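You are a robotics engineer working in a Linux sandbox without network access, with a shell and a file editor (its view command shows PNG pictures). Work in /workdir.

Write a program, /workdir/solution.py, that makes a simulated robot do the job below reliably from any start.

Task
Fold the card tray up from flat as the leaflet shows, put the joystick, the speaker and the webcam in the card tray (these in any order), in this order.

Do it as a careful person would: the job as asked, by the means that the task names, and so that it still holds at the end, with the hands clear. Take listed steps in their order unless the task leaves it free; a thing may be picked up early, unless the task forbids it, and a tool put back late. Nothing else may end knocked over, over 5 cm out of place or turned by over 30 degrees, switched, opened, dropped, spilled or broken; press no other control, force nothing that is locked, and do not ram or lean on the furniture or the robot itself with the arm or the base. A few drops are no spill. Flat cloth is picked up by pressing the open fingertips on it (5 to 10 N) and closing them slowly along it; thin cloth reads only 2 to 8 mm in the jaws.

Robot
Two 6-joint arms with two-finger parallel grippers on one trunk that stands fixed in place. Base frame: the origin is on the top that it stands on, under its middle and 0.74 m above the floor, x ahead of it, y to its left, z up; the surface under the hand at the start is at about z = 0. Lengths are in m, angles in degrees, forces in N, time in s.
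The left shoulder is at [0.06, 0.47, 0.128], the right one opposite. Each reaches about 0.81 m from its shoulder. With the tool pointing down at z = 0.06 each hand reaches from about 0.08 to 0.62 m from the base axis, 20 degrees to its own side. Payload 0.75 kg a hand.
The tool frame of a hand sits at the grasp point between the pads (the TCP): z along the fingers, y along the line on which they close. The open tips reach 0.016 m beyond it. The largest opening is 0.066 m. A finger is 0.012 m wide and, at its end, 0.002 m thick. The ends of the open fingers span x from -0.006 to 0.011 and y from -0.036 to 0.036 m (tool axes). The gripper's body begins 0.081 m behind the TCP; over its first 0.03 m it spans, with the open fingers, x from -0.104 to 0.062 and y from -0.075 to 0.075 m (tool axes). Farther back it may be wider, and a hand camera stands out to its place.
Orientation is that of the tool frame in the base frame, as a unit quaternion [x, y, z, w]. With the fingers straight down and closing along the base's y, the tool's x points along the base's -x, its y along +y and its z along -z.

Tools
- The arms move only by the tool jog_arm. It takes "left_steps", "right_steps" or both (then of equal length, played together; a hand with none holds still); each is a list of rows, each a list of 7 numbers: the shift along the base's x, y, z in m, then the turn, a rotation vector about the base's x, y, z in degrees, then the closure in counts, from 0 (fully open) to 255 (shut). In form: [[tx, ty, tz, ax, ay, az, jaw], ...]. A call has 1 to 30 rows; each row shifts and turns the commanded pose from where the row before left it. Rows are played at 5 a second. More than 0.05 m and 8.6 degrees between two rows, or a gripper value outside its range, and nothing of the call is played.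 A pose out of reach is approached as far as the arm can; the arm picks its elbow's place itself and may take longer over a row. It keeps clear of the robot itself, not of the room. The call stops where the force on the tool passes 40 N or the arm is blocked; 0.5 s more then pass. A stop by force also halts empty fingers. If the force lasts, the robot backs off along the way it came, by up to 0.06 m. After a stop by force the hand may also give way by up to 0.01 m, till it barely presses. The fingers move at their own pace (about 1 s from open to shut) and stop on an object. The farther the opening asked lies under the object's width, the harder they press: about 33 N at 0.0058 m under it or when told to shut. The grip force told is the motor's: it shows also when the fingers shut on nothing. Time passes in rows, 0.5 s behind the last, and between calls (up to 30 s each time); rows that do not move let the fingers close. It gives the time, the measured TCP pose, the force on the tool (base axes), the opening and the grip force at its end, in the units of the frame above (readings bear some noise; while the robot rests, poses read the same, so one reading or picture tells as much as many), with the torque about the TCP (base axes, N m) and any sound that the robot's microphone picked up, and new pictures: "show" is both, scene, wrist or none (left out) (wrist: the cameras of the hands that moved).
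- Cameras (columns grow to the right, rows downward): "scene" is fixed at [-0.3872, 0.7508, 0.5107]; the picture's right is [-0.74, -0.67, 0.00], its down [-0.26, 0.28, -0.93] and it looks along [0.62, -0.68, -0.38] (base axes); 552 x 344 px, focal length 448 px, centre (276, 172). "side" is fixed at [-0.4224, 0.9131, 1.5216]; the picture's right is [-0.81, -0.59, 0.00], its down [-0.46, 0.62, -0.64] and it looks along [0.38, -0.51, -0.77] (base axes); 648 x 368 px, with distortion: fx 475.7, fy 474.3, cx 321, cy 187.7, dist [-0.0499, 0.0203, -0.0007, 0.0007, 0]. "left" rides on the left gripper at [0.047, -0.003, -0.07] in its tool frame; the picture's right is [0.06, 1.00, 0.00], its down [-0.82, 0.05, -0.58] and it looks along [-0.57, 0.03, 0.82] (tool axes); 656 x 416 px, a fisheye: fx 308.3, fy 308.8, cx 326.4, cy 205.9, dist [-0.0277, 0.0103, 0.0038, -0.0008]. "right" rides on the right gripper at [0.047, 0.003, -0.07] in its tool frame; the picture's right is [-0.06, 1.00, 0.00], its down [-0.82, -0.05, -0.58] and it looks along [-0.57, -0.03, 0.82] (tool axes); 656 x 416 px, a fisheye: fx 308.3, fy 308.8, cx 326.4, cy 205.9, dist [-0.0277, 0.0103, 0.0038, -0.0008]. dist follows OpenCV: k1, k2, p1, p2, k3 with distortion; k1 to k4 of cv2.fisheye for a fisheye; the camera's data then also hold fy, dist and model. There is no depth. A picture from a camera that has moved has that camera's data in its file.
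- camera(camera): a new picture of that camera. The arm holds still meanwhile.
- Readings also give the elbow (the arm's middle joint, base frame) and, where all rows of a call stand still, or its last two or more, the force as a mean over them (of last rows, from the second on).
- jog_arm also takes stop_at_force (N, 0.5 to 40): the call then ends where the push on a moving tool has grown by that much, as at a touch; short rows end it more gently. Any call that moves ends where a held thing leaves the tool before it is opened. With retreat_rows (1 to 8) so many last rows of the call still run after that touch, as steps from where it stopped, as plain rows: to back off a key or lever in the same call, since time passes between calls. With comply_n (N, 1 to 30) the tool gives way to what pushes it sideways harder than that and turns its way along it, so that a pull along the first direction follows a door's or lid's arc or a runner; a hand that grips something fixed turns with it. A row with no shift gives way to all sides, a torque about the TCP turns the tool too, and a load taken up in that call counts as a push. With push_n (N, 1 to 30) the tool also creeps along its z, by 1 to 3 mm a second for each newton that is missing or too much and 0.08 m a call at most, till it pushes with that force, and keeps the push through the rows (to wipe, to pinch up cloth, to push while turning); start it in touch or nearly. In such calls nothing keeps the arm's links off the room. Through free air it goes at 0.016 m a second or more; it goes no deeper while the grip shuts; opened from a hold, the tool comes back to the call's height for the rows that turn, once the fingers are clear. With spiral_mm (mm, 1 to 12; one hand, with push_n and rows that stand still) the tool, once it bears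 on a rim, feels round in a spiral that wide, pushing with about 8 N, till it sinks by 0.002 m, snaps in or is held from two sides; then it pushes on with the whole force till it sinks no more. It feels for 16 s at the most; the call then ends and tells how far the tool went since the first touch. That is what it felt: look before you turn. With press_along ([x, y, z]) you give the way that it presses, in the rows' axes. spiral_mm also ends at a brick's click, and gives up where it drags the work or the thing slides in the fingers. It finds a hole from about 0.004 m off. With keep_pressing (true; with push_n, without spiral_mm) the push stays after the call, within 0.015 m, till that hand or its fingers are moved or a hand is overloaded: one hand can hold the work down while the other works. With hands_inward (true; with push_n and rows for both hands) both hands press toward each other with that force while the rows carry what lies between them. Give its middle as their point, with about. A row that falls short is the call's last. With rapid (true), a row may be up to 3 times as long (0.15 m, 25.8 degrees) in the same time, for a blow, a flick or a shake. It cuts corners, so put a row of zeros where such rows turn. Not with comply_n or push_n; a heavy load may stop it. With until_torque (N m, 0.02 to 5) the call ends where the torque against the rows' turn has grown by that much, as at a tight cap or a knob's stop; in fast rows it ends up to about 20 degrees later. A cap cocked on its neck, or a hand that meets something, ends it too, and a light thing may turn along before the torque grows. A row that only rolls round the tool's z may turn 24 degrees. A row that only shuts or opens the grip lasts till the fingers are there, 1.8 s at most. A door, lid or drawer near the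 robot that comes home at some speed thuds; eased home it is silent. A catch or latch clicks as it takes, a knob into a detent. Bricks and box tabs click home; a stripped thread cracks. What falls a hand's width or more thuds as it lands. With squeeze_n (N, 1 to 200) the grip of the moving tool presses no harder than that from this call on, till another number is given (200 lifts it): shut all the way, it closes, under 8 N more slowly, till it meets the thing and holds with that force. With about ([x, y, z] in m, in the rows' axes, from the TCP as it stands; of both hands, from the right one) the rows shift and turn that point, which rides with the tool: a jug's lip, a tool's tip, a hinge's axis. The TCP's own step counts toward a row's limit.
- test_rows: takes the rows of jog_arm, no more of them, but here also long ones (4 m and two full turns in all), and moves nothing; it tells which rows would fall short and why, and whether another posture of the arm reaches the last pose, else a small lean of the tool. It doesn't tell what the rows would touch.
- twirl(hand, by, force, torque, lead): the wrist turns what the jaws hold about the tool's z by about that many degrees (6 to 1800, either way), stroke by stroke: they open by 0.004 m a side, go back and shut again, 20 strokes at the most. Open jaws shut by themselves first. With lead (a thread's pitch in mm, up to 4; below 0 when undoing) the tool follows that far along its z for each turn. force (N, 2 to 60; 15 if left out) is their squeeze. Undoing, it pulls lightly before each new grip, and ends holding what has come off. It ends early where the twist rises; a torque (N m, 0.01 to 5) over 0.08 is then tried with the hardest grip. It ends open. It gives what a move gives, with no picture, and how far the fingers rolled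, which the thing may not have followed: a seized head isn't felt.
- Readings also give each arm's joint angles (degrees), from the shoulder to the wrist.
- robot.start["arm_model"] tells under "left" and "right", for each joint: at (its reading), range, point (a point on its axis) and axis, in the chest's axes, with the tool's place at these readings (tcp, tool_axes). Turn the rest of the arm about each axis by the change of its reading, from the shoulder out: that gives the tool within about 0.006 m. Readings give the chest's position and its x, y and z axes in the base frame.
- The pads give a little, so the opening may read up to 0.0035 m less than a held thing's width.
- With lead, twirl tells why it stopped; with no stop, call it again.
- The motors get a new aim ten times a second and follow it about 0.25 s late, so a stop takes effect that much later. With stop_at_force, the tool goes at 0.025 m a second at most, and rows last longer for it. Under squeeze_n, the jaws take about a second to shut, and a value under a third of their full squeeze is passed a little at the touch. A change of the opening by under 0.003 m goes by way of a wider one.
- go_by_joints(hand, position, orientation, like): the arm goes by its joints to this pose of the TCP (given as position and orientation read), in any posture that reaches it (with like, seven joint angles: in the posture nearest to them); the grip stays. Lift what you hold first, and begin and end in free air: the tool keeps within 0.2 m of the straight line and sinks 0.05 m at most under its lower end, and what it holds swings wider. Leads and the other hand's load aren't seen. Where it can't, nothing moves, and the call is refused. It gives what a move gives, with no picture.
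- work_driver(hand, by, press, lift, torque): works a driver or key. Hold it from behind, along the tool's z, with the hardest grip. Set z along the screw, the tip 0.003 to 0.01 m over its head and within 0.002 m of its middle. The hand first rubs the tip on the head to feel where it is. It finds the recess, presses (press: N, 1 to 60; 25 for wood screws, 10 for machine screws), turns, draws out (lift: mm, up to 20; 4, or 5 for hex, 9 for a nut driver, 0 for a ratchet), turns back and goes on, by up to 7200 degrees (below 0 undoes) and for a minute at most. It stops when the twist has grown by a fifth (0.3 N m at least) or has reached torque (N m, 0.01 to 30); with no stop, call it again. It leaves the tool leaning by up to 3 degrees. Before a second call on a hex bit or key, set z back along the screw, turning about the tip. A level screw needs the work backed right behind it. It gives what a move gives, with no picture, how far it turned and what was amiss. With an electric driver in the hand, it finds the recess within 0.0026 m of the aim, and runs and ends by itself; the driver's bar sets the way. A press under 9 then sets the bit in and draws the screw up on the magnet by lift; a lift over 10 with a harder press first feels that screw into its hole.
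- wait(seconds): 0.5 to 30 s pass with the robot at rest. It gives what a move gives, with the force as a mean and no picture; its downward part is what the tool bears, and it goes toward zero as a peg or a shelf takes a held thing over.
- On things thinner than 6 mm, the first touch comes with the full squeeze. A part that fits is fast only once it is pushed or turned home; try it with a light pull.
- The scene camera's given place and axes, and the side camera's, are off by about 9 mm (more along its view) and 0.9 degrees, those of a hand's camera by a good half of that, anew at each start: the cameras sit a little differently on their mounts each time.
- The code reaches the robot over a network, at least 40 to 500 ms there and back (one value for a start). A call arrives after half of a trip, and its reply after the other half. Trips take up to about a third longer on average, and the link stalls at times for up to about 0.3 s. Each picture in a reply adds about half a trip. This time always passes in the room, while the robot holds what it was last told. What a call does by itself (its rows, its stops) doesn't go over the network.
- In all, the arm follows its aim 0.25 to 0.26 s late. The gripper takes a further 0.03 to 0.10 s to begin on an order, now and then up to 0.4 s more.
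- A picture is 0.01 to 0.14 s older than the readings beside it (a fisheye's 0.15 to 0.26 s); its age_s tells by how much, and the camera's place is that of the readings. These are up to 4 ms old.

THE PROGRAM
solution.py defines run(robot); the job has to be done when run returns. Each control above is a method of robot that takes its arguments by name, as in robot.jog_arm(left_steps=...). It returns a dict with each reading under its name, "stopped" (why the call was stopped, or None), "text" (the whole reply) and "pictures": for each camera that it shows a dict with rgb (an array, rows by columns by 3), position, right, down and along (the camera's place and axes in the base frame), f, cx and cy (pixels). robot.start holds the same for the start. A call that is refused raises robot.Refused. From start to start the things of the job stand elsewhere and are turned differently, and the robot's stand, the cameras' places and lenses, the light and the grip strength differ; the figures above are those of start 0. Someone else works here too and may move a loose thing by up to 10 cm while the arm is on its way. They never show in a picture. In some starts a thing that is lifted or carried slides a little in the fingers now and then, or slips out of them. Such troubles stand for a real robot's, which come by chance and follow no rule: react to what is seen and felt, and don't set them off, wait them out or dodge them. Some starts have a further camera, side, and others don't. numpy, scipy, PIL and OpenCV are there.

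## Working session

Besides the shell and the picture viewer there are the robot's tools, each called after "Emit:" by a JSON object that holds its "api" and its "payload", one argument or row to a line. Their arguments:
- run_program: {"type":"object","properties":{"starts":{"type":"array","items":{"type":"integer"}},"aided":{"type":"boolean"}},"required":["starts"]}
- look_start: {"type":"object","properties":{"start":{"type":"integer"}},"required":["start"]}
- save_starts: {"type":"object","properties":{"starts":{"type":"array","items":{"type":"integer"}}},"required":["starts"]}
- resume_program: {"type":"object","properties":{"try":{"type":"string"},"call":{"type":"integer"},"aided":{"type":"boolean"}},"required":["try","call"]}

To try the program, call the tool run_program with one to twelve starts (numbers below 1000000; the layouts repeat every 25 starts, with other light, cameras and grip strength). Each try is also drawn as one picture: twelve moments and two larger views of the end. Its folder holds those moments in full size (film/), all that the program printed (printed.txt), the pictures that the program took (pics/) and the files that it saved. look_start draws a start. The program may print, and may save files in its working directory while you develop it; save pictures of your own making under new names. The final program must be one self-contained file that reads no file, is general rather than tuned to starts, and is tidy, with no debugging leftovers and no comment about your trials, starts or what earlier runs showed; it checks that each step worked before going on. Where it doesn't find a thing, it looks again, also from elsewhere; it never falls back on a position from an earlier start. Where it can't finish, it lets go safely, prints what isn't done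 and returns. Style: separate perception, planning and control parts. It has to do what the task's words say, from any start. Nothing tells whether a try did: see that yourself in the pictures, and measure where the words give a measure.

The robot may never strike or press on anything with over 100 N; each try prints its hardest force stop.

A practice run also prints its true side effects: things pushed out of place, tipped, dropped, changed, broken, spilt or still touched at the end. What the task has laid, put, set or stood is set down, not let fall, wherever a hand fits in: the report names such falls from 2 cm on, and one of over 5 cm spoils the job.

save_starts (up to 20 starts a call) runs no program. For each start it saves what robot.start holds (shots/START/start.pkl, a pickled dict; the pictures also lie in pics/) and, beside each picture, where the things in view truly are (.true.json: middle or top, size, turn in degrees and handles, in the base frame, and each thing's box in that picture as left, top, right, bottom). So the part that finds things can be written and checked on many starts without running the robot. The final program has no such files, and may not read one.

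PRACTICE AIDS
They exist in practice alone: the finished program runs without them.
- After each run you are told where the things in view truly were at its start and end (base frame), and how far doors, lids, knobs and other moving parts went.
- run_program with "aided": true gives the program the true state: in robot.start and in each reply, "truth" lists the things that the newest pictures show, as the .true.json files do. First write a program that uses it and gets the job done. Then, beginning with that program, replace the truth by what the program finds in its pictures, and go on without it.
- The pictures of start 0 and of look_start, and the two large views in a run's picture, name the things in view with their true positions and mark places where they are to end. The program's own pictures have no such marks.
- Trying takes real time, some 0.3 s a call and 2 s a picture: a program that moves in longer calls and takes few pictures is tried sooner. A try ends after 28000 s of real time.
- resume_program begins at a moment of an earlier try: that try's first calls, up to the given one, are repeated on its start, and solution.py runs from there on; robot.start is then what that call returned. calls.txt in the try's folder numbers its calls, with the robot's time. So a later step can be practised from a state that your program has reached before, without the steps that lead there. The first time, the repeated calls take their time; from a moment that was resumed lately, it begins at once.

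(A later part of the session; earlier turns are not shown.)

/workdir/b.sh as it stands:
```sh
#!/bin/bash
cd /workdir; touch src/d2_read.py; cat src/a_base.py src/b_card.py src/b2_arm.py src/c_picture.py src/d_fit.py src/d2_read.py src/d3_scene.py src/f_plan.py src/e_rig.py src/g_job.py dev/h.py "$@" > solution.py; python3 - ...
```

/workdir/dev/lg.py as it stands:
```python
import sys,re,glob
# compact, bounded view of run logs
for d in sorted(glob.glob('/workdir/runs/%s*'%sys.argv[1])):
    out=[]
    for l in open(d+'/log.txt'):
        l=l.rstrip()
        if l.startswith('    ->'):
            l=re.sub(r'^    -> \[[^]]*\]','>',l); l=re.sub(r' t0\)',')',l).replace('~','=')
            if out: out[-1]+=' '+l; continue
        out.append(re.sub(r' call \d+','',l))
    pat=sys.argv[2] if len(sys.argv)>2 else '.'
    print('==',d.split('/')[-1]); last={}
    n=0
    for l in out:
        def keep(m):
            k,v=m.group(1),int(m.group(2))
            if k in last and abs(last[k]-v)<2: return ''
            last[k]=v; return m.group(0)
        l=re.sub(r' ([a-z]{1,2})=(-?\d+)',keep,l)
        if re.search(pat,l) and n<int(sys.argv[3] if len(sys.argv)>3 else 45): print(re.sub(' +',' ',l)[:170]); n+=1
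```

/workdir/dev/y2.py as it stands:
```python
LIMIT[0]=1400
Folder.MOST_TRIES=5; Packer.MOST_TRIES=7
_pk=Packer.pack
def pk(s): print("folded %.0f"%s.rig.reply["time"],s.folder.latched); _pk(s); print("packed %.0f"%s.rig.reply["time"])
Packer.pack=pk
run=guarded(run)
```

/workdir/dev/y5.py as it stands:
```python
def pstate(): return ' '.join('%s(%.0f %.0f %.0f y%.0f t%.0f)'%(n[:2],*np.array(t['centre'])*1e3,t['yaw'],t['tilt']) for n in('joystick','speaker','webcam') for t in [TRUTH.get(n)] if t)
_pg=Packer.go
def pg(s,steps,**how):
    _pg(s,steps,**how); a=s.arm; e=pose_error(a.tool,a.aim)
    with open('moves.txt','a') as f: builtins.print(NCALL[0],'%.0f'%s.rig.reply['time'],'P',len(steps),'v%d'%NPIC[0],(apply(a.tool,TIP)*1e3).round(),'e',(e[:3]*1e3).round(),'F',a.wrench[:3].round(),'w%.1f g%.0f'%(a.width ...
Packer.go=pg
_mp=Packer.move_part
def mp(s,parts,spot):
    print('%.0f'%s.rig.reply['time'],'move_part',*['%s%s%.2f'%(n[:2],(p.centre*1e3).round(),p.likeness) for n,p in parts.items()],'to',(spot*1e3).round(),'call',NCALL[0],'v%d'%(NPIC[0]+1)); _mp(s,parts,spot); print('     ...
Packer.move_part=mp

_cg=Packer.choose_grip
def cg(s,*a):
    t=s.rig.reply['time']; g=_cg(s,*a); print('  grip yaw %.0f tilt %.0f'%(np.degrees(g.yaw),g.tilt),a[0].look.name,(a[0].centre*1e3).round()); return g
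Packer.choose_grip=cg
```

Emit:
{"api": "run_program", "payload": {
  "starts": [200,202,203,204,205],
  "aided": true
}}

```text
start 200: the program ran to its end; ended at 254 s after 103 calls; force stops 0; side effects: none; picture: runs/050_start200/film.png
truly, at the start (base frame, m): card tray middle [0.133, 0.041, 0.001], turned -94.0 degrees; joystick middle [0.126, -0.238, 0.02], turned -110.0 degrees; card tray inside top [0.137, 0.041, 0.002], turned -94.0 degrees; speaker middle [0.186, -0.26, 0.014], turned -110.0 degrees; webcam middle [0.25, -0.283, 0.018], turned -110.0 degrees; purple plug middle [0.536, 0.501, 0.007], turned 90.0 degrees; purple plug middle [0.536, 0.559, 0.007], turned 90.0 degrees; yellow plug middle [0.538, 0.617, 0.007], turned 90.0 degrees; purple lead middle [0.648, 0.53, 0.003]; kit parts tray middle [0.182, -0.258, 0.006], turned -110.0 degrees; yellow lead middle [0.648, 0.646, 0.003]; wiring chart middle [0.286, 0.82, 0.133], turned 90.0 degrees; folding leaflet middle [0.412, 0.075, 0.133], turned -95.0 degrees; card tray left back ear middle [0.23, 0.157, 0.001], turned to 0.0 degrees (shut 90.0, open 0.0)
truly, at the end (base frame, m): card tray middle [0.133, 0.041, 0.001], turned -94.0 degrees; joystick middle [0.172, 0.071, 0.018], turned -89.0 degrees; card tray inside top [0.137, 0.041, 0.002], turned -94.0 degrees; speaker middle [0.172, -0.016, 0.012], turned -109.0 degrees; webcam middle [0.172, 0.025, 0.017], turned 1.0 degrees; kit parts tray middle [0.182, -0.258, 0.006], turned -110.0 degrees; card tray left inner wall middle [0.145, 0.212, 0.001], turned to -0.0 degrees (shut 90.0, open 0.0); card tray left wall top middle [0.143, 0.186, 0.001], turned to -0.0 degrees (shut 90.0, open 0.0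); card tray left outer wall middle [0.142, 0.16, 0.001], turned to 0.1 degrees (shut 90.0, open 0.0); card tray left back ear middle [0.23, 0.157, 0.001], turned to 0.1 degrees (shut 90.0, open 0.0); card tray right inner wall middle [0.121, -0.129, 0.001], turned to -0.0 degrees (shut 90.0, open 0.0); card tray left front ear middle [0.054, 0.17, 0.001], turned to 0.0 degrees (shut 90.0, open 0.0); card tray right wall top middle [0.123, -0.104, 0.001], turned to -0.0 degrees (shut 90.0, open 0.0); card tray right back ear middle [0.212, -0.087, 0.001], turned to 0.1 degrees (shut 90.0, open 0.0); card tray right outer wall middle [0.124, -0.078, 0.001], turned to 0.1 degrees (shut 90.0, open 0.0); card tray back wall middle [0.222, 0.035, 0.001], turned to 0.1 degrees (shut 90.0, open 0.0)
truly, parts that move: card tray left back ear turns from 90 (shut) to 0 (open) degrees: 0 at the start, 0 to 0.1 on the way, 0.1 at the end; card tray left inner wall turns from 90 (shut) to 0 (open) degrees: 0 at the start, 0 to 0 on the way, -0 at the end; card tray left wall top turns from 90 (shut) to 0 (open) degrees: 0 at the start, 0 to 0 on the way, -0 at the end; card tray left outer wall turns from 90 (shut) to 0 (open) degrees: 0 at the start, 0 to 0.1 on the way, 0.1 at the end; card tray left front ear turns from 90 (shut) to 0 (open) degrees: 0 at the start, 0 to 0 on the way, 0 at the end; card tray right inner wall turns from 90 (shut) to 0 (open) degrees: 0 at the start, 0 to 0 on the way, -0 at the end; card tray right wall top turns from 90 (shut) to 0 (open) degrees: 0 at the start, 0 to 0 on the way, -0 at the end; card tray right back ear turns from 90 (shut) to 0 (open) degrees: 0 at the start, 0 to 0.1 on the way, 0.1 at the end

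start 202: the program ran to its end; ended at 185 s after 86 calls; force stops 0; side effects: none; picture: runs/050_start202/film.png
truly, at the start (base frame, m): card tray middle [0.156, 0.035, 0.001], turned -83.0 degrees; joystick middle [0.078, -0.275, 0.02], turned -105.0 degrees; card tray inside top [0.16, 0.035, 0.002], turned -83.0 degrees; speaker middle [0.14, -0.291, 0.014], turned -105.0 degrees; webcam middle [0.206, -0.309, 0.018], turned -105.0 degrees; folding leaflet middle [0.402, -0.062, 0.133], turned -93.0 degrees; card tray back wall middle [0.245, 0.045, 0.001], turned to 0.0 degrees (shut 90.0, open 0.0); card tray right back ear middle [0.258, -0.076, 0.001], turned to 0.0 degrees (shut 90.0, open 0.0); card tray right outer wall middle [0.17, -0.084, 0.001], turned to 0.0 degrees (shut 90.0, open 0.0); card tray right wall top middle [0.173, -0.11, 0.001], turned to 0.0 degrees (shut 90.0, open 0.0); card tray right inner wall middle [0.176, -0.135, 0.001], turned to 0.0 degrees (shut 90.0, open 0.0); card tray left back ear middle [0.228, 0.167, 0.001], turned to 0.0 degrees (shut 90.0, open 0.0); card tray left outer wall middle [0.141, 0.153, 0.001], turned to 0.0 degrees (shut 90.0, open 0.0); card tray front wall middle [0.067, 0.024, 0.001], turned to 0.0 degrees (shut 90.0, open 0.0); card tray right front ear middle [0.083, -0.098, 0.001], turned to 0.0 degrees (shut 90.0, open 0.0); card tray left wall top middle [0.138, 0.179, 0.001], turned to 0.0 degrees (shut 90.0, open 0.0)
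truly, at the end (base frame, m): card tray middle [0.156, 0.034, 0.001], turned -83.0 degrees; joystick middle [0.162, -0.036, 0.018], turned -91.0 degrees; card tray inside top [0.16, 0.035, 0.002], turned -83.0 degrees; speaker middle [0.157, 0.071, 0.012], turned -75.0 degrees; webcam middle [0.159, 0.017, 0.016], turned -87.0 degrees; card tray left inner wall middle [0.135, 0.204, 0.001], turned to -0.0 degrees (shut 90.0, open 0.0); kit parts tray middle [0.137, -0.29, 0.006], turned -105.0 degrees; card tray left wall top middle [0.138, 0.179, 0.001], turned to -0.0 degrees (shut 90.0, open 0.0); card tray left outer wall middle [0.141, 0.153, 0.001], turned to 0.0 degrees (shut 90.0, open 0.0); card tray left back ear middle [0.228, 0.167, 0.001], turned to 0.0 degrees (shut 90.0, open 0.0); card tray right inner wall middle [0.176, -0.135, 0.001], turned to -0.0 degrees (shut 90.0, open 0.0); card tray right wall top middle [0.173, -0.11, 0.001], turned to -0.0 degrees (shut 90.0, open 0.0); card tray left front ear middle [0.053, 0.145, 0.001], turned to 0.0 degrees (shut 90.0, open 0.0); card tray right outer wall middle [0.17, -0.084, 0.001], turned to 0.1 degrees (shut 90.0, open 0.0); card tray right front ear middle [0.083, -0.098, 0.001], turned to 0.1 degrees (shut 90.0, open 0.0); card tray right back ear middle [0.258, -0.076, 0.001], turned to 0.1 degrees (shut 90.0, open 0.0)
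truly, parts that move: card tray back wall turns from 90 (shut) to 0 (open) degrees: 0 at the start, 0 to 0 on the way, 0 at the end; card tray right back ear turns from 90 (shut) to 0 (open) degrees: 0 at the start, 0 to 0.1 on the way, 0.1 at the end; card tray right outer wall turns from 90 (shut) to 0 (open) degrees: 0 at the start, 0 to 0.1 on the way, 0.1 at the end; card tray right wall top turns from 90 (shut) to 0 (open) degrees: 0 at the start, 0 to 0 on the way, -0 at the end; card tray right inner wall turns from 90 (shut) to 0 (open) degrees: 0 at the start, 0 to 0 on the way, -0 at the end; card tray left back ear turns from 90 (shut) to 0 (open) degrees: 0 at the start, 0 to 0 on the way, 0 at the end; card tray left outer wall turns from 90 (shut) to 0 (open) degrees: 0 at the start, 0 to 0 on the way, 0 at the end; card tray front wall turns from 90 (shut) to 0 (open) degrees: 0 at the start, 0 to 0.1 on the way, 0.1 at the end

start 203: the program ran to its end; ended at 241 s after 98 calls; force stops 0; side effects: none; picture: runs/050_start203/film.png
truly, at the start (base frame, m): card tray middle [0.13, 0.1, 0.001], turned -90.0 degrees; joystick middle [0.032, -0.176, 0.02], turned -177.0 degrees; card tray inside top [0.134, 0.1, 0.002], turned -90.0 degrees; speaker middle [0.035, -0.24, 0.014], turned -177.0 degrees; webcam middle [0.038, -0.308, 0.018], turned -177.0 degrees; purple plug middle [0.536, 0.501, 0.007], turned 90.0 degrees; purple plug middle [0.536, 0.559, 0.007], turned 90.0 degrees; yellow plug middle [0.538, 0.617, 0.007], turned 90.0 degrees; yellow plug middle [0.538, 0.675, 0.007], turned 90.0 degrees; purple lead middle [0.648, 0.53, 0.003]; card tray left back ear middle [0.218, 0.222, 0.001], turned to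 0.0 degrees (shut 90.0, open 0.0); yellow lead middle [0.648, 0.646, 0.003]; wiring chart middle [0.286, 0.82, 0.133], turned 90.0 degrees; card tray left inner wall middle [0.13, 0.271, 0.001], turned to 0.0 degrees (shut 90.0, open 0.0); card tray left wall top middle [0.13, 0.245, 0.001], turned to 0.0 degrees (shut 90.0, open 0.0); kit parts tray middle [0.035, -0.236, 0.006], turned -177.0 degrees
truly, at the end (base frame, m): card tray middle [0.13, 0.1, 0.001], turned -90.0 degrees; joystick middle [0.158, 0.024, 0.018], turned 179.0 degrees; card tray inside top [0.134, 0.1, 0.002], turned -90.0 degrees; speaker middle [0.162, -0.021, 0.012], turned -174.0 degrees; webcam middle [0.161, 0.076, 0.016], turned -177.0 degrees; card tray left wall top middle [0.13, 0.245, 0.001], turned to -0.0 degrees (shut 90.0, open 0.0); card tray left outer wall middle [0.13, 0.219, 0.001], turned to 0.0 degrees (shut 90.0, open 0.0); card tray left inner wall middle [0.13, 0.271, 0.001], turned to -0.0 degrees (shut 90.0, open 0.0); card tray left back ear middle [0.218, 0.222, 0.001], turned to 0.0 degrees (shut 90.0, open 0.0); card tray left front ear middle [0.042, 0.222, 0.001], turned to 0.0 degrees (shut 90.0, open 0.0); kit parts tray middle [0.035, -0.236, 0.006], turned -177.0 degrees; card tray back wall middle [0.22, 0.1, 0.001], turned to 0.1 degrees (shut 90.0, open 0.0); card tray right inner wall middle [0.13, -0.071, 0.001], turned to -0.0 degrees (shut 90.0, open 0.0); card tray front wall middle [0.04, 0.1, 0.001], turned to 0.0 degrees (shut 90.0, open 0.0); card tray right wall top middle [0.13, -0.045, 0.001], turned to 0.2 degrees (shut 90.0, open 0.0); card tray right outer wall middle [0.13, -0.019, 0.001], turned to -0.0 degrees (shut 90.0, open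 0.0)
truly, parts that move: card tray left back ear turns from 90 (shut) to 0 (open) degrees: 0 at the start, 0 to 0 on the way, 0 at the end; card tray left inner wall turns from 90 (shut) to 0 (open) degrees: 0 at the start, 0 to 0 on the way, -0 at the end; card tray left wall top turns from 90 (shut) to 0 (open) degrees: 0 at the start, 0 to 0 on the way, -0 at the end; card tray left outer wall turns from 90 (shut) to 0 (open) degrees: 0 at the start, 0 to 0 on the way, 0 at the end; card tray left front ear turns from 90 (shut) to 0 (open) degrees: 0 at the start, 0 to 0 on the way, 0 at the end; card tray back wall turns from 90 (shut) to 0 (open) degrees: 0 at the start, 0 to 0.1 on the way, 0.1 at the end; card tray right inner wall turns from 90 (shut) to 0 (open) degrees: 0 at the start, 0 to 0 on the way, -0 at the end; card tray front wall turns from 90 (shut) to 0 (open) degrees: 0 at the start, 0 to 0 on the way, 0 at the end

start 204: the program ran to its end; ended at 211 s after 90 calls; force stops 0; side effects: none; picture: runs/050_start204/film.png
truly, at the start (base frame, m): card tray middle [0.146, 0.1, 0.001], turned -91.0 degrees; joystick middle [0.223, -0.283, 0.02], turned 0.0 degrees; card tray inside top [0.15, 0.1, 0.002], turned -91.0 degrees; speaker middle [0.223, -0.219, 0.014], turned 0.0 degrees; webcam middle [0.223, -0.151, 0.018], turned 0.0 degrees; folding leaflet middle [0.416, 0.112, 0.133], turned -85.0 degrees; card tray back wall middle [0.235, 0.099, 0.001], turned to 0.0 degrees (shut 90.0, open 0.0); card tray right back ear middle [0.232, -0.023, 0.001], turned to 0.0 degrees (shut 90.0, open 0.0); kit parts tray middle [0.223, -0.223, 0.006], turned 0.0 degrees; card tray left back ear middle [0.235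, 0.222, 0.001], turned to 0.0 degrees (shut 90.0, open 0.0); card tray right outer wall middle [0.144, -0.019, 0.001], turned to 0.0 degrees (shut 90.0, open 0.0); card tray right wall top middle [0.144, -0.045, 0.001], turned to 0.0 degrees (shut 90.0, open 0.0); card tray right inner wall middle [0.143, -0.07, 0.001], turned to 0.0 degrees (shut 90.0, open 0.0); card tray left outer wall middle [0.147, 0.22, 0.001], turned to 0.0 degrees (shut 90.0, open 0.0); card tray left wall top middle [0.147, 0.246, 0.001], turned to 0.0 degrees (shut 90.0, open 0.0); card tray front wall middle [0.056, 0.101, 0.001], turned to 0.0 degrees (shut 90.0, open 0.0)
truly, at the end (base frame, m): card tray middle [0.146, 0.1, 0.001], turned -91.0 degrees; joystick middle [0.158, 0.072, 0.018], turned 0.0 degrees; card tray inside top [0.15, 0.1, 0.002], turned -91.0 degrees; speaker middle [0.159, -0.035, 0.012], turned 0.0 degrees; webcam middle [0.159, 0.021, 0.016], turned -1.0 degrees; card tray left wall top middle [0.147, 0.246, 0.001], turned to -0.0 degrees (shut 90.0, open 0.0); card tray left outer wall middle [0.147, 0.22, 0.001], turned to 0.0 degrees (shut 90.0, open 0.0); card tray left inner wall middle [0.148, 0.271, 0.001], turned to -0.0 degrees (shut 90.0, open 0.0); kit parts tray middle [0.223, -0.223, 0.006], turned 0.0 degrees; card tray left back ear middle [0.235, 0.222, 0.001], turned to 0.0 degrees (shut 90.0, open 0.0); card tray left front ear middle [0.059, 0.224, 0.001], turned to -0.0 degrees (shut 90.0, open 0.0); card tray back wall middle [0.235, 0.099, 0.001], turned to 0.0 degrees (shut 90.0, open 0.0); card tray right inner wall middle [0.143, -0.07, 0.001], turned to 0.0 degrees (shut 90.0, open 0.0); card tray front wall middle [0.056, 0.101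, 0.001], turned to 0.0 degrees (shut 90.0, open 0.0); card tray right wall top middle [0.144, -0.045, 0.001], turned to 0.0 degrees (shut 90.0, open 0.0); card tray right outer wall middle [0.144, -0.019, 0.001], turned to -0.0 degrees (shut 90.0, open 0.0)
truly, parts that move: card tray back wall turns from 90 (shut) to 0 (open) degrees: 0 at the start, 0 to 0 on the way, 0 at the end; card tray right back ear turns from 90 (shut) to 0 (open) degrees: 0 at the start, 0 to 0 on the way, 0 at the end; card tray left back ear turns from 90 (shut) to 0 (open) degrees: 0 at the start, 0 to 0 on the way, 0 at the end; card tray right outer wall turns from 90 (shut) to 0 (open) degrees: 0 at the start, 0 to 0 on the way, -0 at the end; card tray right wall top turns from 90 (shut) to 0 (open) degrees: 0 at the start, 0 to 0 on the way, 0 at the end; card tray right inner wall turns from 90 (shut) to 0 (open) degrees: 0 at the start, 0 to 0 on the way, 0 at the end; card tray left outer wall turns from 90 (shut) to 0 (open) degrees: 0 at the start, 0 to 0 on the way, 0 at the end; card tray left wall top turns from 90 (shut) to 0 (open) degrees: 0 at the start, 0 to 0 on the way, -0 at the end

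start 205: the program ran to its end; ended at 211 s after 96 calls; force stops 0; side effects: none; picture: runs/050_start205/film.png
truly, at the start (base frame, m): card tray middle [0.165, 0.062, 0.001], turned -90.0 degrees; joystick middle [0.184, -0.221, 0.02], turned 136.0 degrees; card tray inside top [0.169, 0.062, 0.002], turned -90.0 degrees; speaker middle [0.139, -0.267, 0.014], turned 136.0 degrees; webcam middle [0.092, -0.316, 0.018], turned 136.0 degrees; card tray right back ear middle [0.253, -0.06, 0.001], turned to 0.0 degrees (shut 90.0, open 0.0); folding leaflet middle [0.425, 0.086, 0.133], turned -97.0 degrees; card tray back wall middle [0.255, 0.062, 0.001], turned to 0.0 degrees (shut 90.0, open 0.0); card tray right outer wall middle [0.165, -0.057, 0.001], turned to 0.0 degrees (shut 90.0, open 0.0); card tray right wall top middle [0.165, -0.083, 0.001], turned to 0.0 degrees (shut 90.0, open 0.0); card tray right inner wall middle [0.165, -0.109, 0.001], turned to 0.0 degrees (shut 90.0, open 0.0); card tray left back ear middle [0.253, 0.184, 0.001], turned to 0.0 degrees (shut 90.0, open 0.0); card tray right front ear middle [0.077, -0.06, 0.001], turned to 0.0 degrees (shut 90.0, open 0.0); card tray front wall middle [0.075, 0.062, 0.001], turned to 0.0 degrees (shut 90.0, open 0.0); card tray left outer wall middle [0.165, 0.181, 0.001], turned to 0.0 degrees (shut 90.0, open 0.0); card tray left wall top middle [0.165, 0.207, 0.001], turned to 0.0 degrees (shut 90.0, open 0.0)
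truly, at the end (base frame, m): card tray middle [0.165, 0.061, 0.001], turned -90.0 degrees; joystick middle [0.157, 0.017, 0.018], turned 91.0 degrees; card tray inside top [0.169, 0.061, 0.002], turned -90.0 degrees; speaker middle [0.154, -0.033, 0.012], turned 136.0 degrees; webcam middle [0.153, 0.073, 0.016], turned -179.0 degrees; card tray left inner wall middle [0.165, 0.232, 0.001], turned to -0.0 degrees (shut 90.0, open 0.0); kit parts tray middle [0.142, -0.265, 0.006], turned 136.0 degrees; card tray left wall top middle [0.165, 0.207, 0.001], turned to -0.0 degrees (shut 90.0, open 0.0); card tray left outer wall middle [0.165, 0.181, 0.001], turned to 0.1 degrees (shut 90.0, open 0.0); card tray left front ear middle [0.077, 0.184, 0.001], turned to 0.0 degrees (shut 90.0, open 0.0); card tray left back ear middle [0.253, 0.184, 0.001], turned to 0.0 degrees (shut 90.0, open 0.0); card tray right inner wall middle [0.164, -0.109, 0.001], turned to -0.0 degrees (shut 90.0, open 0.0); card tray right wall top middle [0.164, -0.084, 0.001], turned to -0.0 degrees (shut 90.0, open 0.0); card tray right outer wall middle [0.164, -0.058, 0.001], turned to 0.1 degrees (shut 90.0, open 0.0); card tray right front ear middle [0.076, -0.061, 0.001], turned to 0.1 degrees (shut 90.0, open 0.0); card tray front wall middle [0.075, 0.062, 0.001], turned to 0.1 degrees (shut 90.0, open 0.0)
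truly, parts that move: card tray right back ear turns from 90 (shut) to 0 (open) degrees: 0 at the start, 0 to 0.1 on the way, 0.1 at the end; card tray back wall turns from 90 (shut) to 0 (open) degrees: 0 at the start, 0 to 0.1 on the way, 0.1 at the end; card tray right outer wall turns from 90 (shut) to 0 (open) degrees: 0 at the start, 0 to 0.1 on the way, 0.1 at the end; card tray right wall top turns from 90 (shut) to 0 (open) degrees: 0 at the start, 0 to 0 on the way, -0 at the end; card tray right inner wall turns from 90 (shut) to 0 (open) degrees: 0 at the start, 0 to 0 on the way, -0 at the end; card tray left back ear turns from 90 (shut) to 0 (open) degrees: 0 at the start, 0 to 0.1 on the way, 0 at the end; card tray right front ear turns from 90 (shut) to 0 (open) degrees: 0 at the start, 0 to 0.1 on the way, 0.1 at the end; card tray front wall turns from 90 (shut) to 0 (open) degrees: 0 at the start, 0 to 0.1 on the way, 0.1 at the end
```

```bash
cd /workdir && python3 dev/lg.py 050 'packing|Not done' 8 | cut -c1-60 | uniq -c; cp -r src tmp/src_051; ./b.sh dev/y1.py dev/y5.py dev/y2.py
```

```text
      1 == 050_start200
      2 packing: the part is not in the hand
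      1 == 050_start202
      2 packing: the part is not in the hand
      1 == 050_start203
      2 packing: the part is not in the hand
      1 == 050_start204
      2 packing: the part is not in the hand
      1 == 050_start205
      2 packing: the part is not in the hand
      1 packing: a pose is out of reach
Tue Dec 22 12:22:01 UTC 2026
```

Emit:
{"api": "run_program", "payload": {
  "starts": [113,117,102,110,106,108]
}}

```text
start 113: the program ran to its end; ended at 746 s after 259 calls; force stops 0; side effects: none; picture: runs/051_start113/film.png
truly, at the start (base frame, m): card tray middle [0.154, 0.087, 0.001], turned -89.0 degrees; joystick middle [0.205, -0.248, 0.02], turned -83.0 degrees; card tray inside top [0.158, 0.087, 0.002], turned -89.0 degrees; speaker middle [0.269, -0.239, 0.014], turned -83.0 degrees; webcam middle [0.336, -0.231, 0.018], turned -83.0 degrees; folding leaflet middle [0.377, 0.101, 0.133], turned -88.0 degrees; card tray right back ear middle [0.244, -0.034, 0.001], turned to 0.0 degrees (shut 90.0, open 0.0); card tray back wall middle [0.244, 0.088, 0.001], turned to 0.0 degrees (shut 90.0, open 0.0); card tray right outer wall middle [0.156, -0.032, 0.001], turned to 0.0 degrees (shut 90.0, open 0.0); card tray right wall top middle [0.156, -0.058, 0.001], turned to 0.0 degrees (shut 90.0, open 0.0); card tray right inner wall middle [0.156, -0.084, 0.001], turned to 0.0 degrees (shut 90.0, open 0.0); card tray left back ear middle [0.24, 0.211, 0.001], turned to 0.0 degrees (shut 90.0, open 0.0); card tray right front ear middle [0.068, -0.037, 0.001], turned to 0.0 degrees (shut 90.0, open 0.0); card tray front wall middle [0.064, 0.086, 0.001], turned to 0.0 degrees (shut 90.0, open 0.0); card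 tray left outer wall middle [0.152, 0.206, 0.001], turned to 0.0 degrees (shut 90.0, open 0.0); kit parts tray middle [0.265, -0.24, 0.006], turned -83.0 degrees
truly, at the end (base frame, m): card tray middle [0.166, 0.01, 0.001], turned -90.0 degrees; joystick middle [0.164, -0.045, 0.018], turned -90.0 degrees; card tray inside top [0.17, 0.01, 0.002], turned -90.0 degrees; speaker middle [0.165, 0.009, 0.012], turned -68.0 degrees; webcam middle [0.166, 0.061, 0.016], turned -91.0 degrees; card tray left wall top middle [0.167, 0.104, 0.048], turned to 89.3 degrees (shut 90.0, open 0.0); card tray right wall top middle [0.165, -0.084, 0.048], turned to 89.7 degrees (shut 90.0, open 0.0); card tray left outer wall middle [0.167, 0.106, 0.025], turned to 89.4 degrees (shut 90.0, open 0.0); card tray left front ear middle [0.128, 0.104, 0.025], turned to 89.5 degrees (shut 90.0, open 0.0); card tray left inner wall middle [0.167, 0.101, 0.025], turned to 89.8 degrees (shut 90.0, open 0.0); kit parts tray middle [0.265, -0.24, 0.006], turned -83.0 degrees; card tray left back ear middle [0.204, 0.103, 0.024], turned to 89.6 degrees (shut 90.0, open 0.0); card tray right outer wall middle [0.165, -0.086, 0.025], turned to 89.4 degrees (shut 90.0, open 0.0); card tray right front ear middle [0.127, -0.084, 0.025], turned to 89.5 degrees (shut 90.0, open 0.0); card tray right inner wall middle [0.165, -0.081, 0.025], turned to 89.4 degrees (shut 90.0, open 0.0); card tray right back ear middle [0.203, -0.084, 0.024], turned to 89.6 degrees (shut 90.0, open 0.0)
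truly, parts that move: card tray right back ear turns from 90 (shut) to 0 (open) degrees: 0 at the start, -12 to 146.3 on the way, 89.6 at the end; card tray back wall turns from 90 (shut) to 0 (open) degrees: 0 at the start, 0 to 143.3 on the way, 88 at the end; card tray right outer wall turns from 90 (shut) to 0 (open) degrees: 0 at the start, -0.2 to 90 on the way, 89.4 at the end; card tray right wall top turns from 90 (shut) to 0 (open) degrees: 0 at the start, 0 to 100.2 on the way, 89.7 at the end; card tray right inner wall turns from 90 (shut) to 0 (open) degrees: 0 at the start, 0 to 106.4 on the way, 89.4 at the end; card tray left back ear turns from 90 (shut) to 0 (open) degrees: 0 at the start, -12 to 145 on the way, 89.6 at the end; card tray right front ear turns from 90 (shut) to 0 (open) degrees: 0 at the start, -17.3 to 144.7 on the way, 89.5 at the end; card tray front wall turns from 90 (shut) to 0 (open) degrees: 0 at the start, 0 to 145.1 on the way, 85.9 at the end

start 117: the program ran to its end; ended at 653 s after 243 calls; force stops 0; side effects: none; picture: runs/051_start117/film.png
truly, at the start (base frame, m): card tray middle [0.129, 0.107, 0.001], turned -88.0 degrees; joystick middle [0.289, -0.291, 0.02], turned 76.0 degrees; card tray inside top [0.133, 0.107, 0.002], turned -88.0 degrees; speaker middle [0.227, -0.275, 0.014], turned 76.0 degrees; webcam middle [0.161, -0.259, 0.018], turned 76.0 degrees; card tray right back ear middle [0.221, -0.012, 0.001], turned to 0.0 degrees (shut 90.0, open 0.0); folding leaflet middle [0.395, 0.137, 0.133], turned -83.0 degrees; card tray back wall middle [0.218, 0.11, 0.001], turned to 0.0 degrees (shut 90.0, open 0.0); card tray right outer wall middle [0.133, -0.012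, 0.001], turned to 0.0 degrees (shut 90.0, open 0.0); card tray right wall top middle [0.134, -0.038, 0.001], turned to 0.0 degrees (shut 90.0, open 0.0); card tray right inner wall middle [0.135, -0.063, 0.001], turned to 0.0 degrees (shut 90.0, open 0.0); card tray right front ear middle [0.045, -0.018, 0.001], turned to 0.0 degrees (shut 90.0, open 0.0); card tray left back ear middle [0.213, 0.233, 0.001], turned to 0.0 degrees (shut 90.0, open 0.0); kit parts tray middle [0.23, -0.276, 0.006], turned 76.0 degrees; card tray front wall middle [0.039, 0.104, 0.001], turned to 0.0 degrees (shut 90.0, open 0.0); card tray left outer wall middle [0.125, 0.227, 0.001], turned to 0.0 degrees (shut 90.0, open 0.0)
truly, at the end (base frame, m): card tray middle [0.182, 0.008, 0.001], turned -90.0 degrees; joystick middle [0.177, 0.06, 0.018], turned 91.0 degrees; card tray inside top [0.186, 0.008, 0.002], turned -90.0 degrees; speaker middle [0.178, -0.045, 0.012], turned 76.0 degrees; webcam middle [0.18, 0.0, 0.016], turned 89.0 degrees; card tray left wall top middle [0.182, 0.102, 0.048], turned to 88.9 degrees (shut 90.0, open 0.0); kit parts tray middle [0.231, -0.276, 0.006], turned 76.0 degrees; card tray right wall top middle [0.182, -0.086, 0.048], turned to 88.9 degrees (shut 90.0, open 0.0); card tray left outer wall middle [0.182, 0.104, 0.025], turned to 89.4 degrees (shut 90.0, open 0.0); card tray left front ear middle [0.144, 0.102, 0.025], turned to 89.5 degrees (shut 90.0, open 0.0); card tray left inner wall middle [0.182, 0.099, 0.025], turned to 90.2 degrees (shut 90.0, open 0.0); card tray left back ear middle [0.22, 0.102, 0.024], turned to 89.6 degrees (shut 90.0, open 0.0); card tray right outer wall middle [0.182, -0.088, 0.025], turned to 89.4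 degrees (shut 90.0, open 0.0); card tray right front ear middle [0.143, -0.085, 0.025], turned to 89.5 degrees (shut 90.0, open 0.0); card tray right inner wall middle [0.182, -0.083, 0.025], turned to 90.2 degrees (shut 90.0, open 0.0); card tray right back ear middle [0.219, -0.086, 0.024], turned to 89.6 degrees (shut 90.0, open 0.0)
truly, parts that move: card tray right back ear turns from 90 (shut) to 0 (open) degrees: 0 at the start, -8.5 to 146.1 on the way, 89.6 at the end; card tray back wall turns from 90 (shut) to 0 (open) degrees: 0 at the start, 0 to 141.6 on the way, 88.7 at the end; card tray right outer wall turns from 90 (shut) to 0 (open) degrees: 0 at the start, -0.2 to 90.4 on the way, 89.4 at the end; card tray right wall top turns from 90 (shut) to 0 (open) degrees: 0 at the start, 0 to 99.6 on the way, 88.9 at the end; card tray right inner wall turns from 90 (shut) to 0 (open) degrees: 0 at the start, 0 to 106.5 on the way, 90.2 at the end; card tray right front ear turns from 90 (shut) to 0 (open) degrees: 0 at the start, -14.3 to 144.4 on the way, 89.5 at the end; card tray left back ear turns from 90 (shut) to 0 (open) degrees: 0 at the start, -8.5 to 145.6 on the way, 89.6 at the end; card tray front wall turns from 90 (shut) to 0 (open) degrees: 0 at the start, 0 to 144.4 on the way, 86 at the end

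start 102: the program ran to its end; ended at 716 s after 252 calls; force stops 0; side effects: none; picture: runs/051_start102/film.png
truly, at the start (base frame, m): card tray middle [0.156, 0.035, 0.001], turned -83.0 degrees; joystick middle [0.078, -0.275, 0.02], turned -105.0 degrees; card tray inside top [0.16, 0.035, 0.002], turned -83.0 degrees; speaker middle [0.14, -0.291, 0.014], turned -105.0 degrees; webcam middle [0.206, -0.309, 0.018], turned -105.0 degrees; folding leaflet middle [0.402, -0.062, 0.133], turned -93.0 degrees; card tray right back ear middle [0.258, -0.076, 0.001], turned to 0.0 degrees (shut 90.0, open 0.0); card tray back wall middle [0.245, 0.045, 0.001], turned to 0.0 degrees (shut 90.0, open 0.0); card tray right outer wall middle [0.17, -0.084, 0.001], turned to 0.0 degrees (shut 90.0, open 0.0); card tray right wall top middle [0.173, -0.11, 0.001], turned to 0.0 degrees (shut 90.0, open 0.0); card tray right inner wall middle [0.176, -0.135, 0.001], turned to 0.0 degrees (shut 90.0, open 0.0); card tray left back ear middle [0.228, 0.167, 0.001], turned to 0.0 degrees (shut 90.0, open 0.0); card tray left outer wall middle [0.141, 0.153, 0.001], turned to 0.0 degrees (shut 90.0, open 0.0); card tray right front ear middle [0.083, -0.098, 0.001], turned to 0.0 degrees (shut 90.0, open 0.0); card tray front wall middle [0.067, 0.024, 0.001], turned to 0.0 degrees (shut 90.0, open 0.0); card tray left wall top middle [0.138, 0.179, 0.001], turned to 0.0 degrees (shut 90.0, open 0.0)
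truly, at the end (base frame, m): card tray middle [0.186, 0.008, 0.001], turned -90.0 degrees; joystick middle [0.181, 0.006, 0.018], turned -91.0 degrees; card tray inside top [0.19, 0.008, 0.002], turned -90.0 degrees; speaker middle [0.184, -0.044, 0.012], turned -104.0 degrees; webcam middle [0.184, 0.06, 0.016], turned -90.0 degrees; kit parts tray middle [0.139, -0.291, 0.006], turned -105.0 degrees; card tray left wall top middle [0.185, 0.102, 0.048], turned to 89.9 degrees (shut 90.0, open 0.0); card tray right wall top middle [0.186, -0.086, 0.048], turned to 89.6 degrees (shut 90.0, open 0.0); card tray left outer wall middle [0.185, 0.104, 0.025], turned to 89.4 degrees (shut 90.0, open 0.0); card tray left front ear middle [0.146, 0.101, 0.025], turned to 89.5 degrees (shut 90.0, open 0.0); card tray left inner wall middle [0.185, 0.099, 0.025], turned to 89.2 degrees (shut 90.0, open 0.0); card tray left back ear middle [0.222, 0.102, 0.024], turned to 89.6 degrees (shut 90.0, open 0.0); card tray right outer wall middle [0.186, -0.088, 0.025], turned to 89.4 degrees (shut 90.0, open 0.0); card tray right front ear middle [0.148, -0.086, 0.025], turned to 89.5 degrees (shut 90.0, open 0.0); card tray right inner wall middle [0.186, -0.083, 0.025], turned to 89.5 degrees (shut 90.0, open 0.0); card tray right back ear middle [0.224, -0.085, 0.024], turned to 89.6 degrees (shut 90.0, open 0.0)
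truly, parts that move: card tray right back ear turns from 90 (shut) to 0 (open) degrees: 0 at the start, -14.5 to 147.4 on the way, 89.6 at the end; card tray back wall turns from 90 (shut) to 0 (open) degrees: 0 at the start, 0 to 144.6 on the way, 88.1 at the end; card tray right outer wall turns from 90 (shut) to 0 (open) degrees: 0 at the start, -0.2 to 90.2 on the way, 89.4 at the end; card tray right wall top turns from 90 (shut) to 0 (open) degrees: 0 at the start, -0.1 to 99.8 on the way, 89.6 at the end; card tray right inner wall turns from 90 (shut) to 0 (open) degrees: 0 at the start, -0.1 to 106.3 on the way, 89.5 at the end; card tray left back ear turns from 90 (shut) to 0 (open) degrees: 0 at the start, -14.5 to 142.7 on the way, 89.6 at the end; card tray left outer wall turns from 90 (shut) to 0 (open) degrees: 0 at the start, -0.2 to 89.7 on the way, 89.4 at the end; card tray right front ear turns from 90 (shut) to 0 (open) degrees: 0 at the start, -17.3 to 145.8 on the way, 89.5 at the end

start 110: the program ran to its end; ended at 153 s after 71 calls; force stops 0; side effects: none; picture: runs/051_start110/film.png
truly, at the start (base frame, m): card tray middle [0.143, 0.034, 0.001], turned -90.0 degrees; joystick middle [0.042, -0.25, 0.02], turned -110.0 degrees; card tray inside top [0.147, 0.034, 0.002], turned -90.0 degrees; speaker middle [0.102, -0.273, 0.014], turned -110.0 degrees; webcam middle [0.166, -0.296, 0.018], turned -110.0 degrees; purple plug middle [0.536, 0.501, 0.007], turned 90.0 degrees; purple plug middle [0.536, 0.559, 0.007], turned 90.0 degrees; yellow plug middle [0.538, 0.617, 0.007], turned 90.0 degrees; yellow plug middle [0.538, 0.675, 0.007], turned 90.0 degrees; purple lead middle [0.648, 0.53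, 0.003]; kit parts tray middle [0.098, -0.271, 0.006], turned -110.0 degrees; white plug middle [0.536, 0.733, 0.007], turned 90.0 degrees; yellow lead middle [0.648, 0.646, 0.003]; wiring chart middle [0.286, 0.82, 0.133], turned 90.0 degrees; folding leaflet middle [0.376, 0.095, 0.133], turned -80.0 degrees; card tray right inner wall middle [0.142, -0.137, 0.001], turned to 0.0 degrees (shut 90.0, open 0.0)
truly, at the end (base frame, m): card tray middle [0.135, 0.037, 0.001], turned -91.0 degrees; joystick middle [0.042, -0.25, 0.02], turned -110.0 degrees; card tray inside top [0.139, 0.037, 0.002], turned -91.0 degrees; speaker middle [0.102, -0.273, 0.014], turned -110.0 degrees; webcam middle [0.166, -0.296, 0.018], turned -110.0 degrees; card tray left inner wall middle [0.138, 0.207, 0.001], turned to -0.0 degrees (shut 90.0, open 0.0); card tray left wall top middle [0.137, 0.182, 0.001], turned to -0.0 degrees (shut 90.0, open 0.0); kit parts tray middle [0.098, -0.271, 0.006], turned -110.0 degrees; card tray left outer wall middle [0.137, 0.156, 0.001], turned to 0.2 degrees (shut 90.0, open 0.0); card tray left back ear middle [0.225, 0.158, 0.003], turned to 0.0 degrees (shut 90.0, open 0.0); card tray right inner wall middle [0.133, -0.134, 0.001], turned to -0.0 degrees (shut 90.0, open 0.0); card tray right wall top middle [0.133, -0.109, 0.001], turned to -0.0 degrees (shut 90.0, open 0.0); card tray left front ear middle [0.049, 0.16, 0.001], turned to 0.3 degrees (shut 90.0, open 0.0); card tray right outer wall middle [0.134, -0.083, 0.001], turned to 0.1 degrees (shut 90.0, open 0.0); card tray right back ear middle [0.222, -0.087, 0.003], turned to 0.0 degrees (shut 90.0, open 0.0); card tray right front ear middle [0.046, -0.084, 0.001], turned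 to 0.1 degrees (shut 90.0, open 0.0)
truly, parts that move: card tray right inner wall turns from 90 (shut) to 0 (open) degrees: 0 at the start, 0 to 0 on the way, -0 at the end; card tray left inner wall turns from 90 (shut) to 0 (open) degrees: 0 at the start, 0 to 0 on the way, -0 at the end; card tray left wall top turns from 90 (shut) to 0 (open) degrees: 0 at the start, 0 to 0 on the way, -0 at the end; card tray left outer wall turns from 90 (shut) to 0 (open) degrees: 0 at the start, 0 to 0.4 on the way, 0.2 at the end; card tray left back ear turns from 90 (shut) to 0 (open) degrees: 0 at the start, 0 to 0 on the way, 0 at the end; card tray left front ear turns from 90 (shut) to 0 (open) degrees: 0 at the start, 0 to 0.3 on the way, 0.3 at the end; card tray right wall top turns from 90 (shut) to 0 (open) degrees: 0 at the start, 0 to 0 on the way, -0 at the end; card tray right outer wall turns from 90 (shut) to 0 (open) degrees: 0 at the start, 0 to 0.2 on the way, 0.1 at the end

start 106: the program ran to its end; ended at 727 s after 239 calls; force stops 0; side effects: none; picture: runs/051_start106/film.png
truly, at the start (base frame, m): card tray middle [0.133, 0.105, 0.001], turned -91.0 degrees; joystick middle [0.131, -0.198, 0.02], turned -171.0 degrees; card tray inside top [0.137, 0.105, 0.002], turned -91.0 degrees; speaker middle [0.14, -0.261, 0.014], turned -171.0 degrees; webcam middle [0.151, -0.328, 0.018], turned -171.0 degrees; purple plug middle [0.536, 0.501, 0.007], turned 90.0 degrees; purple plug middle [0.536, 0.559, 0.007], turned 90.0 degrees; yellow plug middle [0.538, 0.617, 0.007], turned 90.0 degrees; yellow plug middle [0.538, 0.675, 0.007], turned 90.0 degrees; purple lead middle [0.648, 0.53, 0.003]; white plug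 middle [0.536, 0.733, 0.007], turned 90.0 degrees; card tray left back ear middle [0.223, 0.226, 0.001], turned to 0.0 degrees (shut 90.0, open 0.0); kit parts tray middle [0.14, -0.257, 0.006], turned -171.0 degrees; yellow lead middle [0.648, 0.646, 0.003]; folding leaflet middle [0.414, 0.103, 0.133], turned -103.0 degrees; wiring chart middle [0.286, 0.82, 0.133], turned 90.0 degrees
truly, at the end (base frame, m): card tray middle [0.176, 0.011, 0.001], turned -90.0 degrees; joystick middle [0.176, 0.062, 0.018], turned -179.0 degrees; card tray inside top [0.18, 0.011, 0.002], turned -90.0 degrees; speaker middle [0.175, 0.011, 0.012], turned -170.0 degrees; webcam middle [0.177, -0.04, 0.016], turned -179.0 degrees; kit parts tray middle [0.14, -0.257, 0.006], turned -171.0 degrees; card tray left wall top middle [0.177, 0.105, 0.048], turned to 88.5 degrees (shut 90.0, open 0.0); card tray right wall top middle [0.176, -0.082, 0.048], turned to 90.0 degrees (shut 90.0, open 0.0); card tray left outer wall middle [0.177, 0.107, 0.025], turned to 89.4 degrees (shut 90.0, open 0.0); card tray left front ear middle [0.138, 0.105, 0.025], turned to 89.5 degrees (shut 90.0, open 0.0); card tray left inner wall middle [0.177, 0.102, 0.025], turned to 90.6 degrees (shut 90.0, open 0.0); card tray left back ear middle [0.214, 0.105, 0.024], turned to 89.6 degrees (shut 90.0, open 0.0); card tray right outer wall middle [0.176, -0.085, 0.025], turned to 89.4 degrees (shut 90.0, open 0.0); card tray right front ear middle [0.137, -0.082, 0.025], turned to 89.5 degrees (shut 90.0, open 0.0); card tray right inner wall middle [0.176, -0.08, 0.025], turned to 89.2 degrees (shut 90.0, open 0.0); card tray right back ear middle [0.213, -0.082, 0.024], turned to 89.6 degrees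 (shut 90.0, open 0.0)
truly, parts that move: card tray left back ear turns from 90 (shut) to 0 (open) degrees: 0 at the start, -17.2 to 145.9 on the way, 89.6 at the end; card tray left wall top turns from 90 (shut) to 0 (open) degrees: 0 at the start, 0 to 95.9 on the way, 88.5 at the end; card tray left outer wall turns from 90 (shut) to 0 (open) degrees: 0 at the start, -0.2 to 90.5 on the way, 89.4 at the end; card tray left inner wall turns from 90 (shut) to 0 (open) degrees: 0 at the start, 0 to 107.1 on the way, 90.6 at the end; card tray left front ear turns from 90 (shut) to 0 (open) degrees: 0 at the start, -14.1 to 146.5 on the way, 89.5 at the end; card tray back wall turns from 90 (shut) to 0 (open) degrees: 0 at the start, 0 to 145.3 on the way, 88.6 at the end; card tray right inner wall turns from 90 (shut) to 0 (open) degrees: 0 at the start, 0 to 106.9 on the way, 89.2 at the end; card tray front wall turns from 90 (shut) to 0 (open) degrees: 0 at the start, 0 to 144.3 on the way, 86.2 at the end

start 108: the program ran to its end; ended at 691 s after 238 calls; force stops 0; side effects: none; picture: runs/051_start108/film.png
truly, at the start (base frame, m): card tray middle [0.175, 0.101, 0.001], turned -92.0 degrees; joystick middle [0.219, -0.289, 0.02], turned 17.0 degrees; card tray inside top [0.179, 0.101, 0.002], turned -92.0 degrees; speaker middle [0.2, -0.228, 0.014], turned 17.0 degrees; webcam middle [0.18, -0.163, 0.018], turned 17.0 degrees; folding leaflet middle [0.415, 0.02, 0.133], turned -89.0 degrees; card tray right back ear middle [0.259, -0.024, 0.001], turned to 0.0 degrees (shut 90.0, open 0.0); card tray back wall middle [0.265, 0.099, 0.001], turned to 0.0 degrees (shut 90.0, open 0.0); card tray right outer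 wall middle [0.171, -0.018, 0.001], turned to 0.0 degrees (shut 90.0, open 0.0); card tray right wall top middle [0.171, -0.044, 0.001], turned to 0.0 degrees (shut 90.0, open 0.0); card tray right inner wall middle [0.17, -0.069, 0.001], turned to 0.0 degrees (shut 90.0, open 0.0); kit parts tray middle [0.201, -0.232, 0.006], turned 17.0 degrees; card tray right front ear middle [0.083, -0.018, 0.001], turned to 0.0 degrees (shut 90.0, open 0.0); card tray left back ear middle [0.267, 0.221, 0.001], turned to 0.0 degrees (shut 90.0, open 0.0); card tray front wall middle [0.086, 0.104, 0.001], turned to 0.0 degrees (shut 90.0, open 0.0); card tray left outer wall middle [0.179, 0.221, 0.001], turned to 0.0 degrees (shut 90.0, open 0.0)
truly, at the end (base frame, m): card tray middle [0.188, 0.011, 0.001], turned -89.0 degrees; joystick middle [0.188, -0.042, 0.018], turned 3.0 degrees; card tray inside top [0.192, 0.011, 0.002], turned -89.0 degrees; speaker middle [0.186, 0.011, 0.012], turned 17.0 degrees; webcam middle [0.185, 0.064, 0.016], turned 2.0 degrees; kit parts tray middle [0.201, -0.232, 0.006], turned 17.0 degrees; card tray left wall top middle [0.186, 0.105, 0.048], turned to 89.8 degrees (shut 90.0, open 0.0); card tray right wall top middle [0.189, -0.082, 0.048], turned to 90.4 degrees (shut 90.0, open 0.0); card tray left outer wall middle [0.186, 0.107, 0.025], turned to 89.4 degrees (shut 90.0, open 0.0); card tray left front ear middle [0.148, 0.104, 0.024], turned to 89.5 degrees (shut 90.0, open 0.0); card tray left inner wall middle [0.186, 0.102, 0.025], turned to 89.4 degrees (shut 90.0, open 0.0); card tray left back ear middle [0.224, 0.105, 0.024], turned to 89.6 degrees (shut 90.0, open 0.0); card tray right outer wall middle [0.189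, -0.085, 0.025], turned to 89.4 degrees (shut 90.0, open 0.0); card tray right front ear middle [0.151, -0.083, 0.024], turned to 89.5 degrees (shut 90.0, open 0.0); card tray right inner wall middle [0.189, -0.08, 0.025], turned to 88.7 degrees (shut 90.0, open 0.0); card tray right back ear middle [0.226, -0.082, 0.024], turned to 89.6 degrees (shut 90.0, open 0.0)
truly, parts that move: card tray right back ear turns from 90 (shut) to 0 (open) degrees: 0 at the start, -16.5 to 146 on the way, 89.6 at the end; card tray back wall turns from 90 (shut) to 0 (open) degrees: 0 at the start, 0 to 145.1 on the way, 88.8 at the end; card tray right outer wall turns from 90 (shut) to 0 (open) degrees: 0 at the start, -0.2 to 89.7 on the way, 89.4 at the end; card tray right wall top turns from 90 (shut) to 0 (open) degrees: 0 at the start, 0 to 100.4 on the way, 90.4 at the end; card tray right inner wall turns from 90 (shut) to 0 (open) degrees: 0 at the start, -0.3 to 105.9 on the way, 88.7 at the end; card tray right front ear turns from 90 (shut) to 0 (open) degrees: 0 at the start, -14.3 to 145.9 on the way, 89.5 at the end; card tray left back ear turns from 90 (shut) to 0 (open) degrees: 0 at the start, -16.5 to 146.6 on the way, 89.6 at the end; card tray front wall turns from 90 (shut) to 0 (open) degrees: 0 at the start, 0 to 144.4 on the way, 87.4 at the end
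```

```bash
cd /workdir && python3 dev/lg.py 051_start110 . 30; python3 dev/lg.py 051 ': |(wall|flap|ears) [a-z]+ [1-9]' 12 | grep -v heard | cut -c1-100 | grep -v "^[0-9]* raise_wall back . v.*(13[0-9] 3"; grep -a "raise_wall back:" runs/051_start110/log.txt | head -2 | cut -c1-420
```

```text
== 051_start110
misfit 0.28 10 > (143 30 y-1)
25 raise_wall back 0 v13 > (142 31 y-1)
45 raise_wall back 1 v17 > (139 31 y0)
64 raise_wall back 2 v21 > (144 32 y0)
95 raise_wall back 3 v25 > (139 32 y1)
115 raise_wall back 4 v29 > (135 34 y-1) b=4
Not done (could not raise the wall (back)); the tray is not folded and packed.
== 051_start102
72 raise_wall back 1 v21 > (152 70 y1) b=13
packing: the speaker is not where it was > (185 9 y0)
== 051_start106
123 raise_wall front 1 v26 > (215 154 y-4)
141 raise_wall front 2 v30 > (215 154 y-4) f=18
== 051_start108
45 raise_wall back 1 v17 > (168 102 y-0)
64 raise_wall back 2 v21 > (167 104 y-2) b=13
== 051_start110
64 raise_wall back 2 v21 > (144 32 y0)
== 051_start113
46 raise_wall back 1 v17 > (154 89 y-0) b=5
75 raise_wall back 2 v21 > (155 90 y-2) b=17
crease_flap left: the card is not where it was > (174 88 y0) li=25
556 crease_flap left 1 v75 > (172 82 y0) lo=36 lt=38 li=19
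== 051_start117
48 raise_wall back 1 v19 > (135 120 y1) b=9
```

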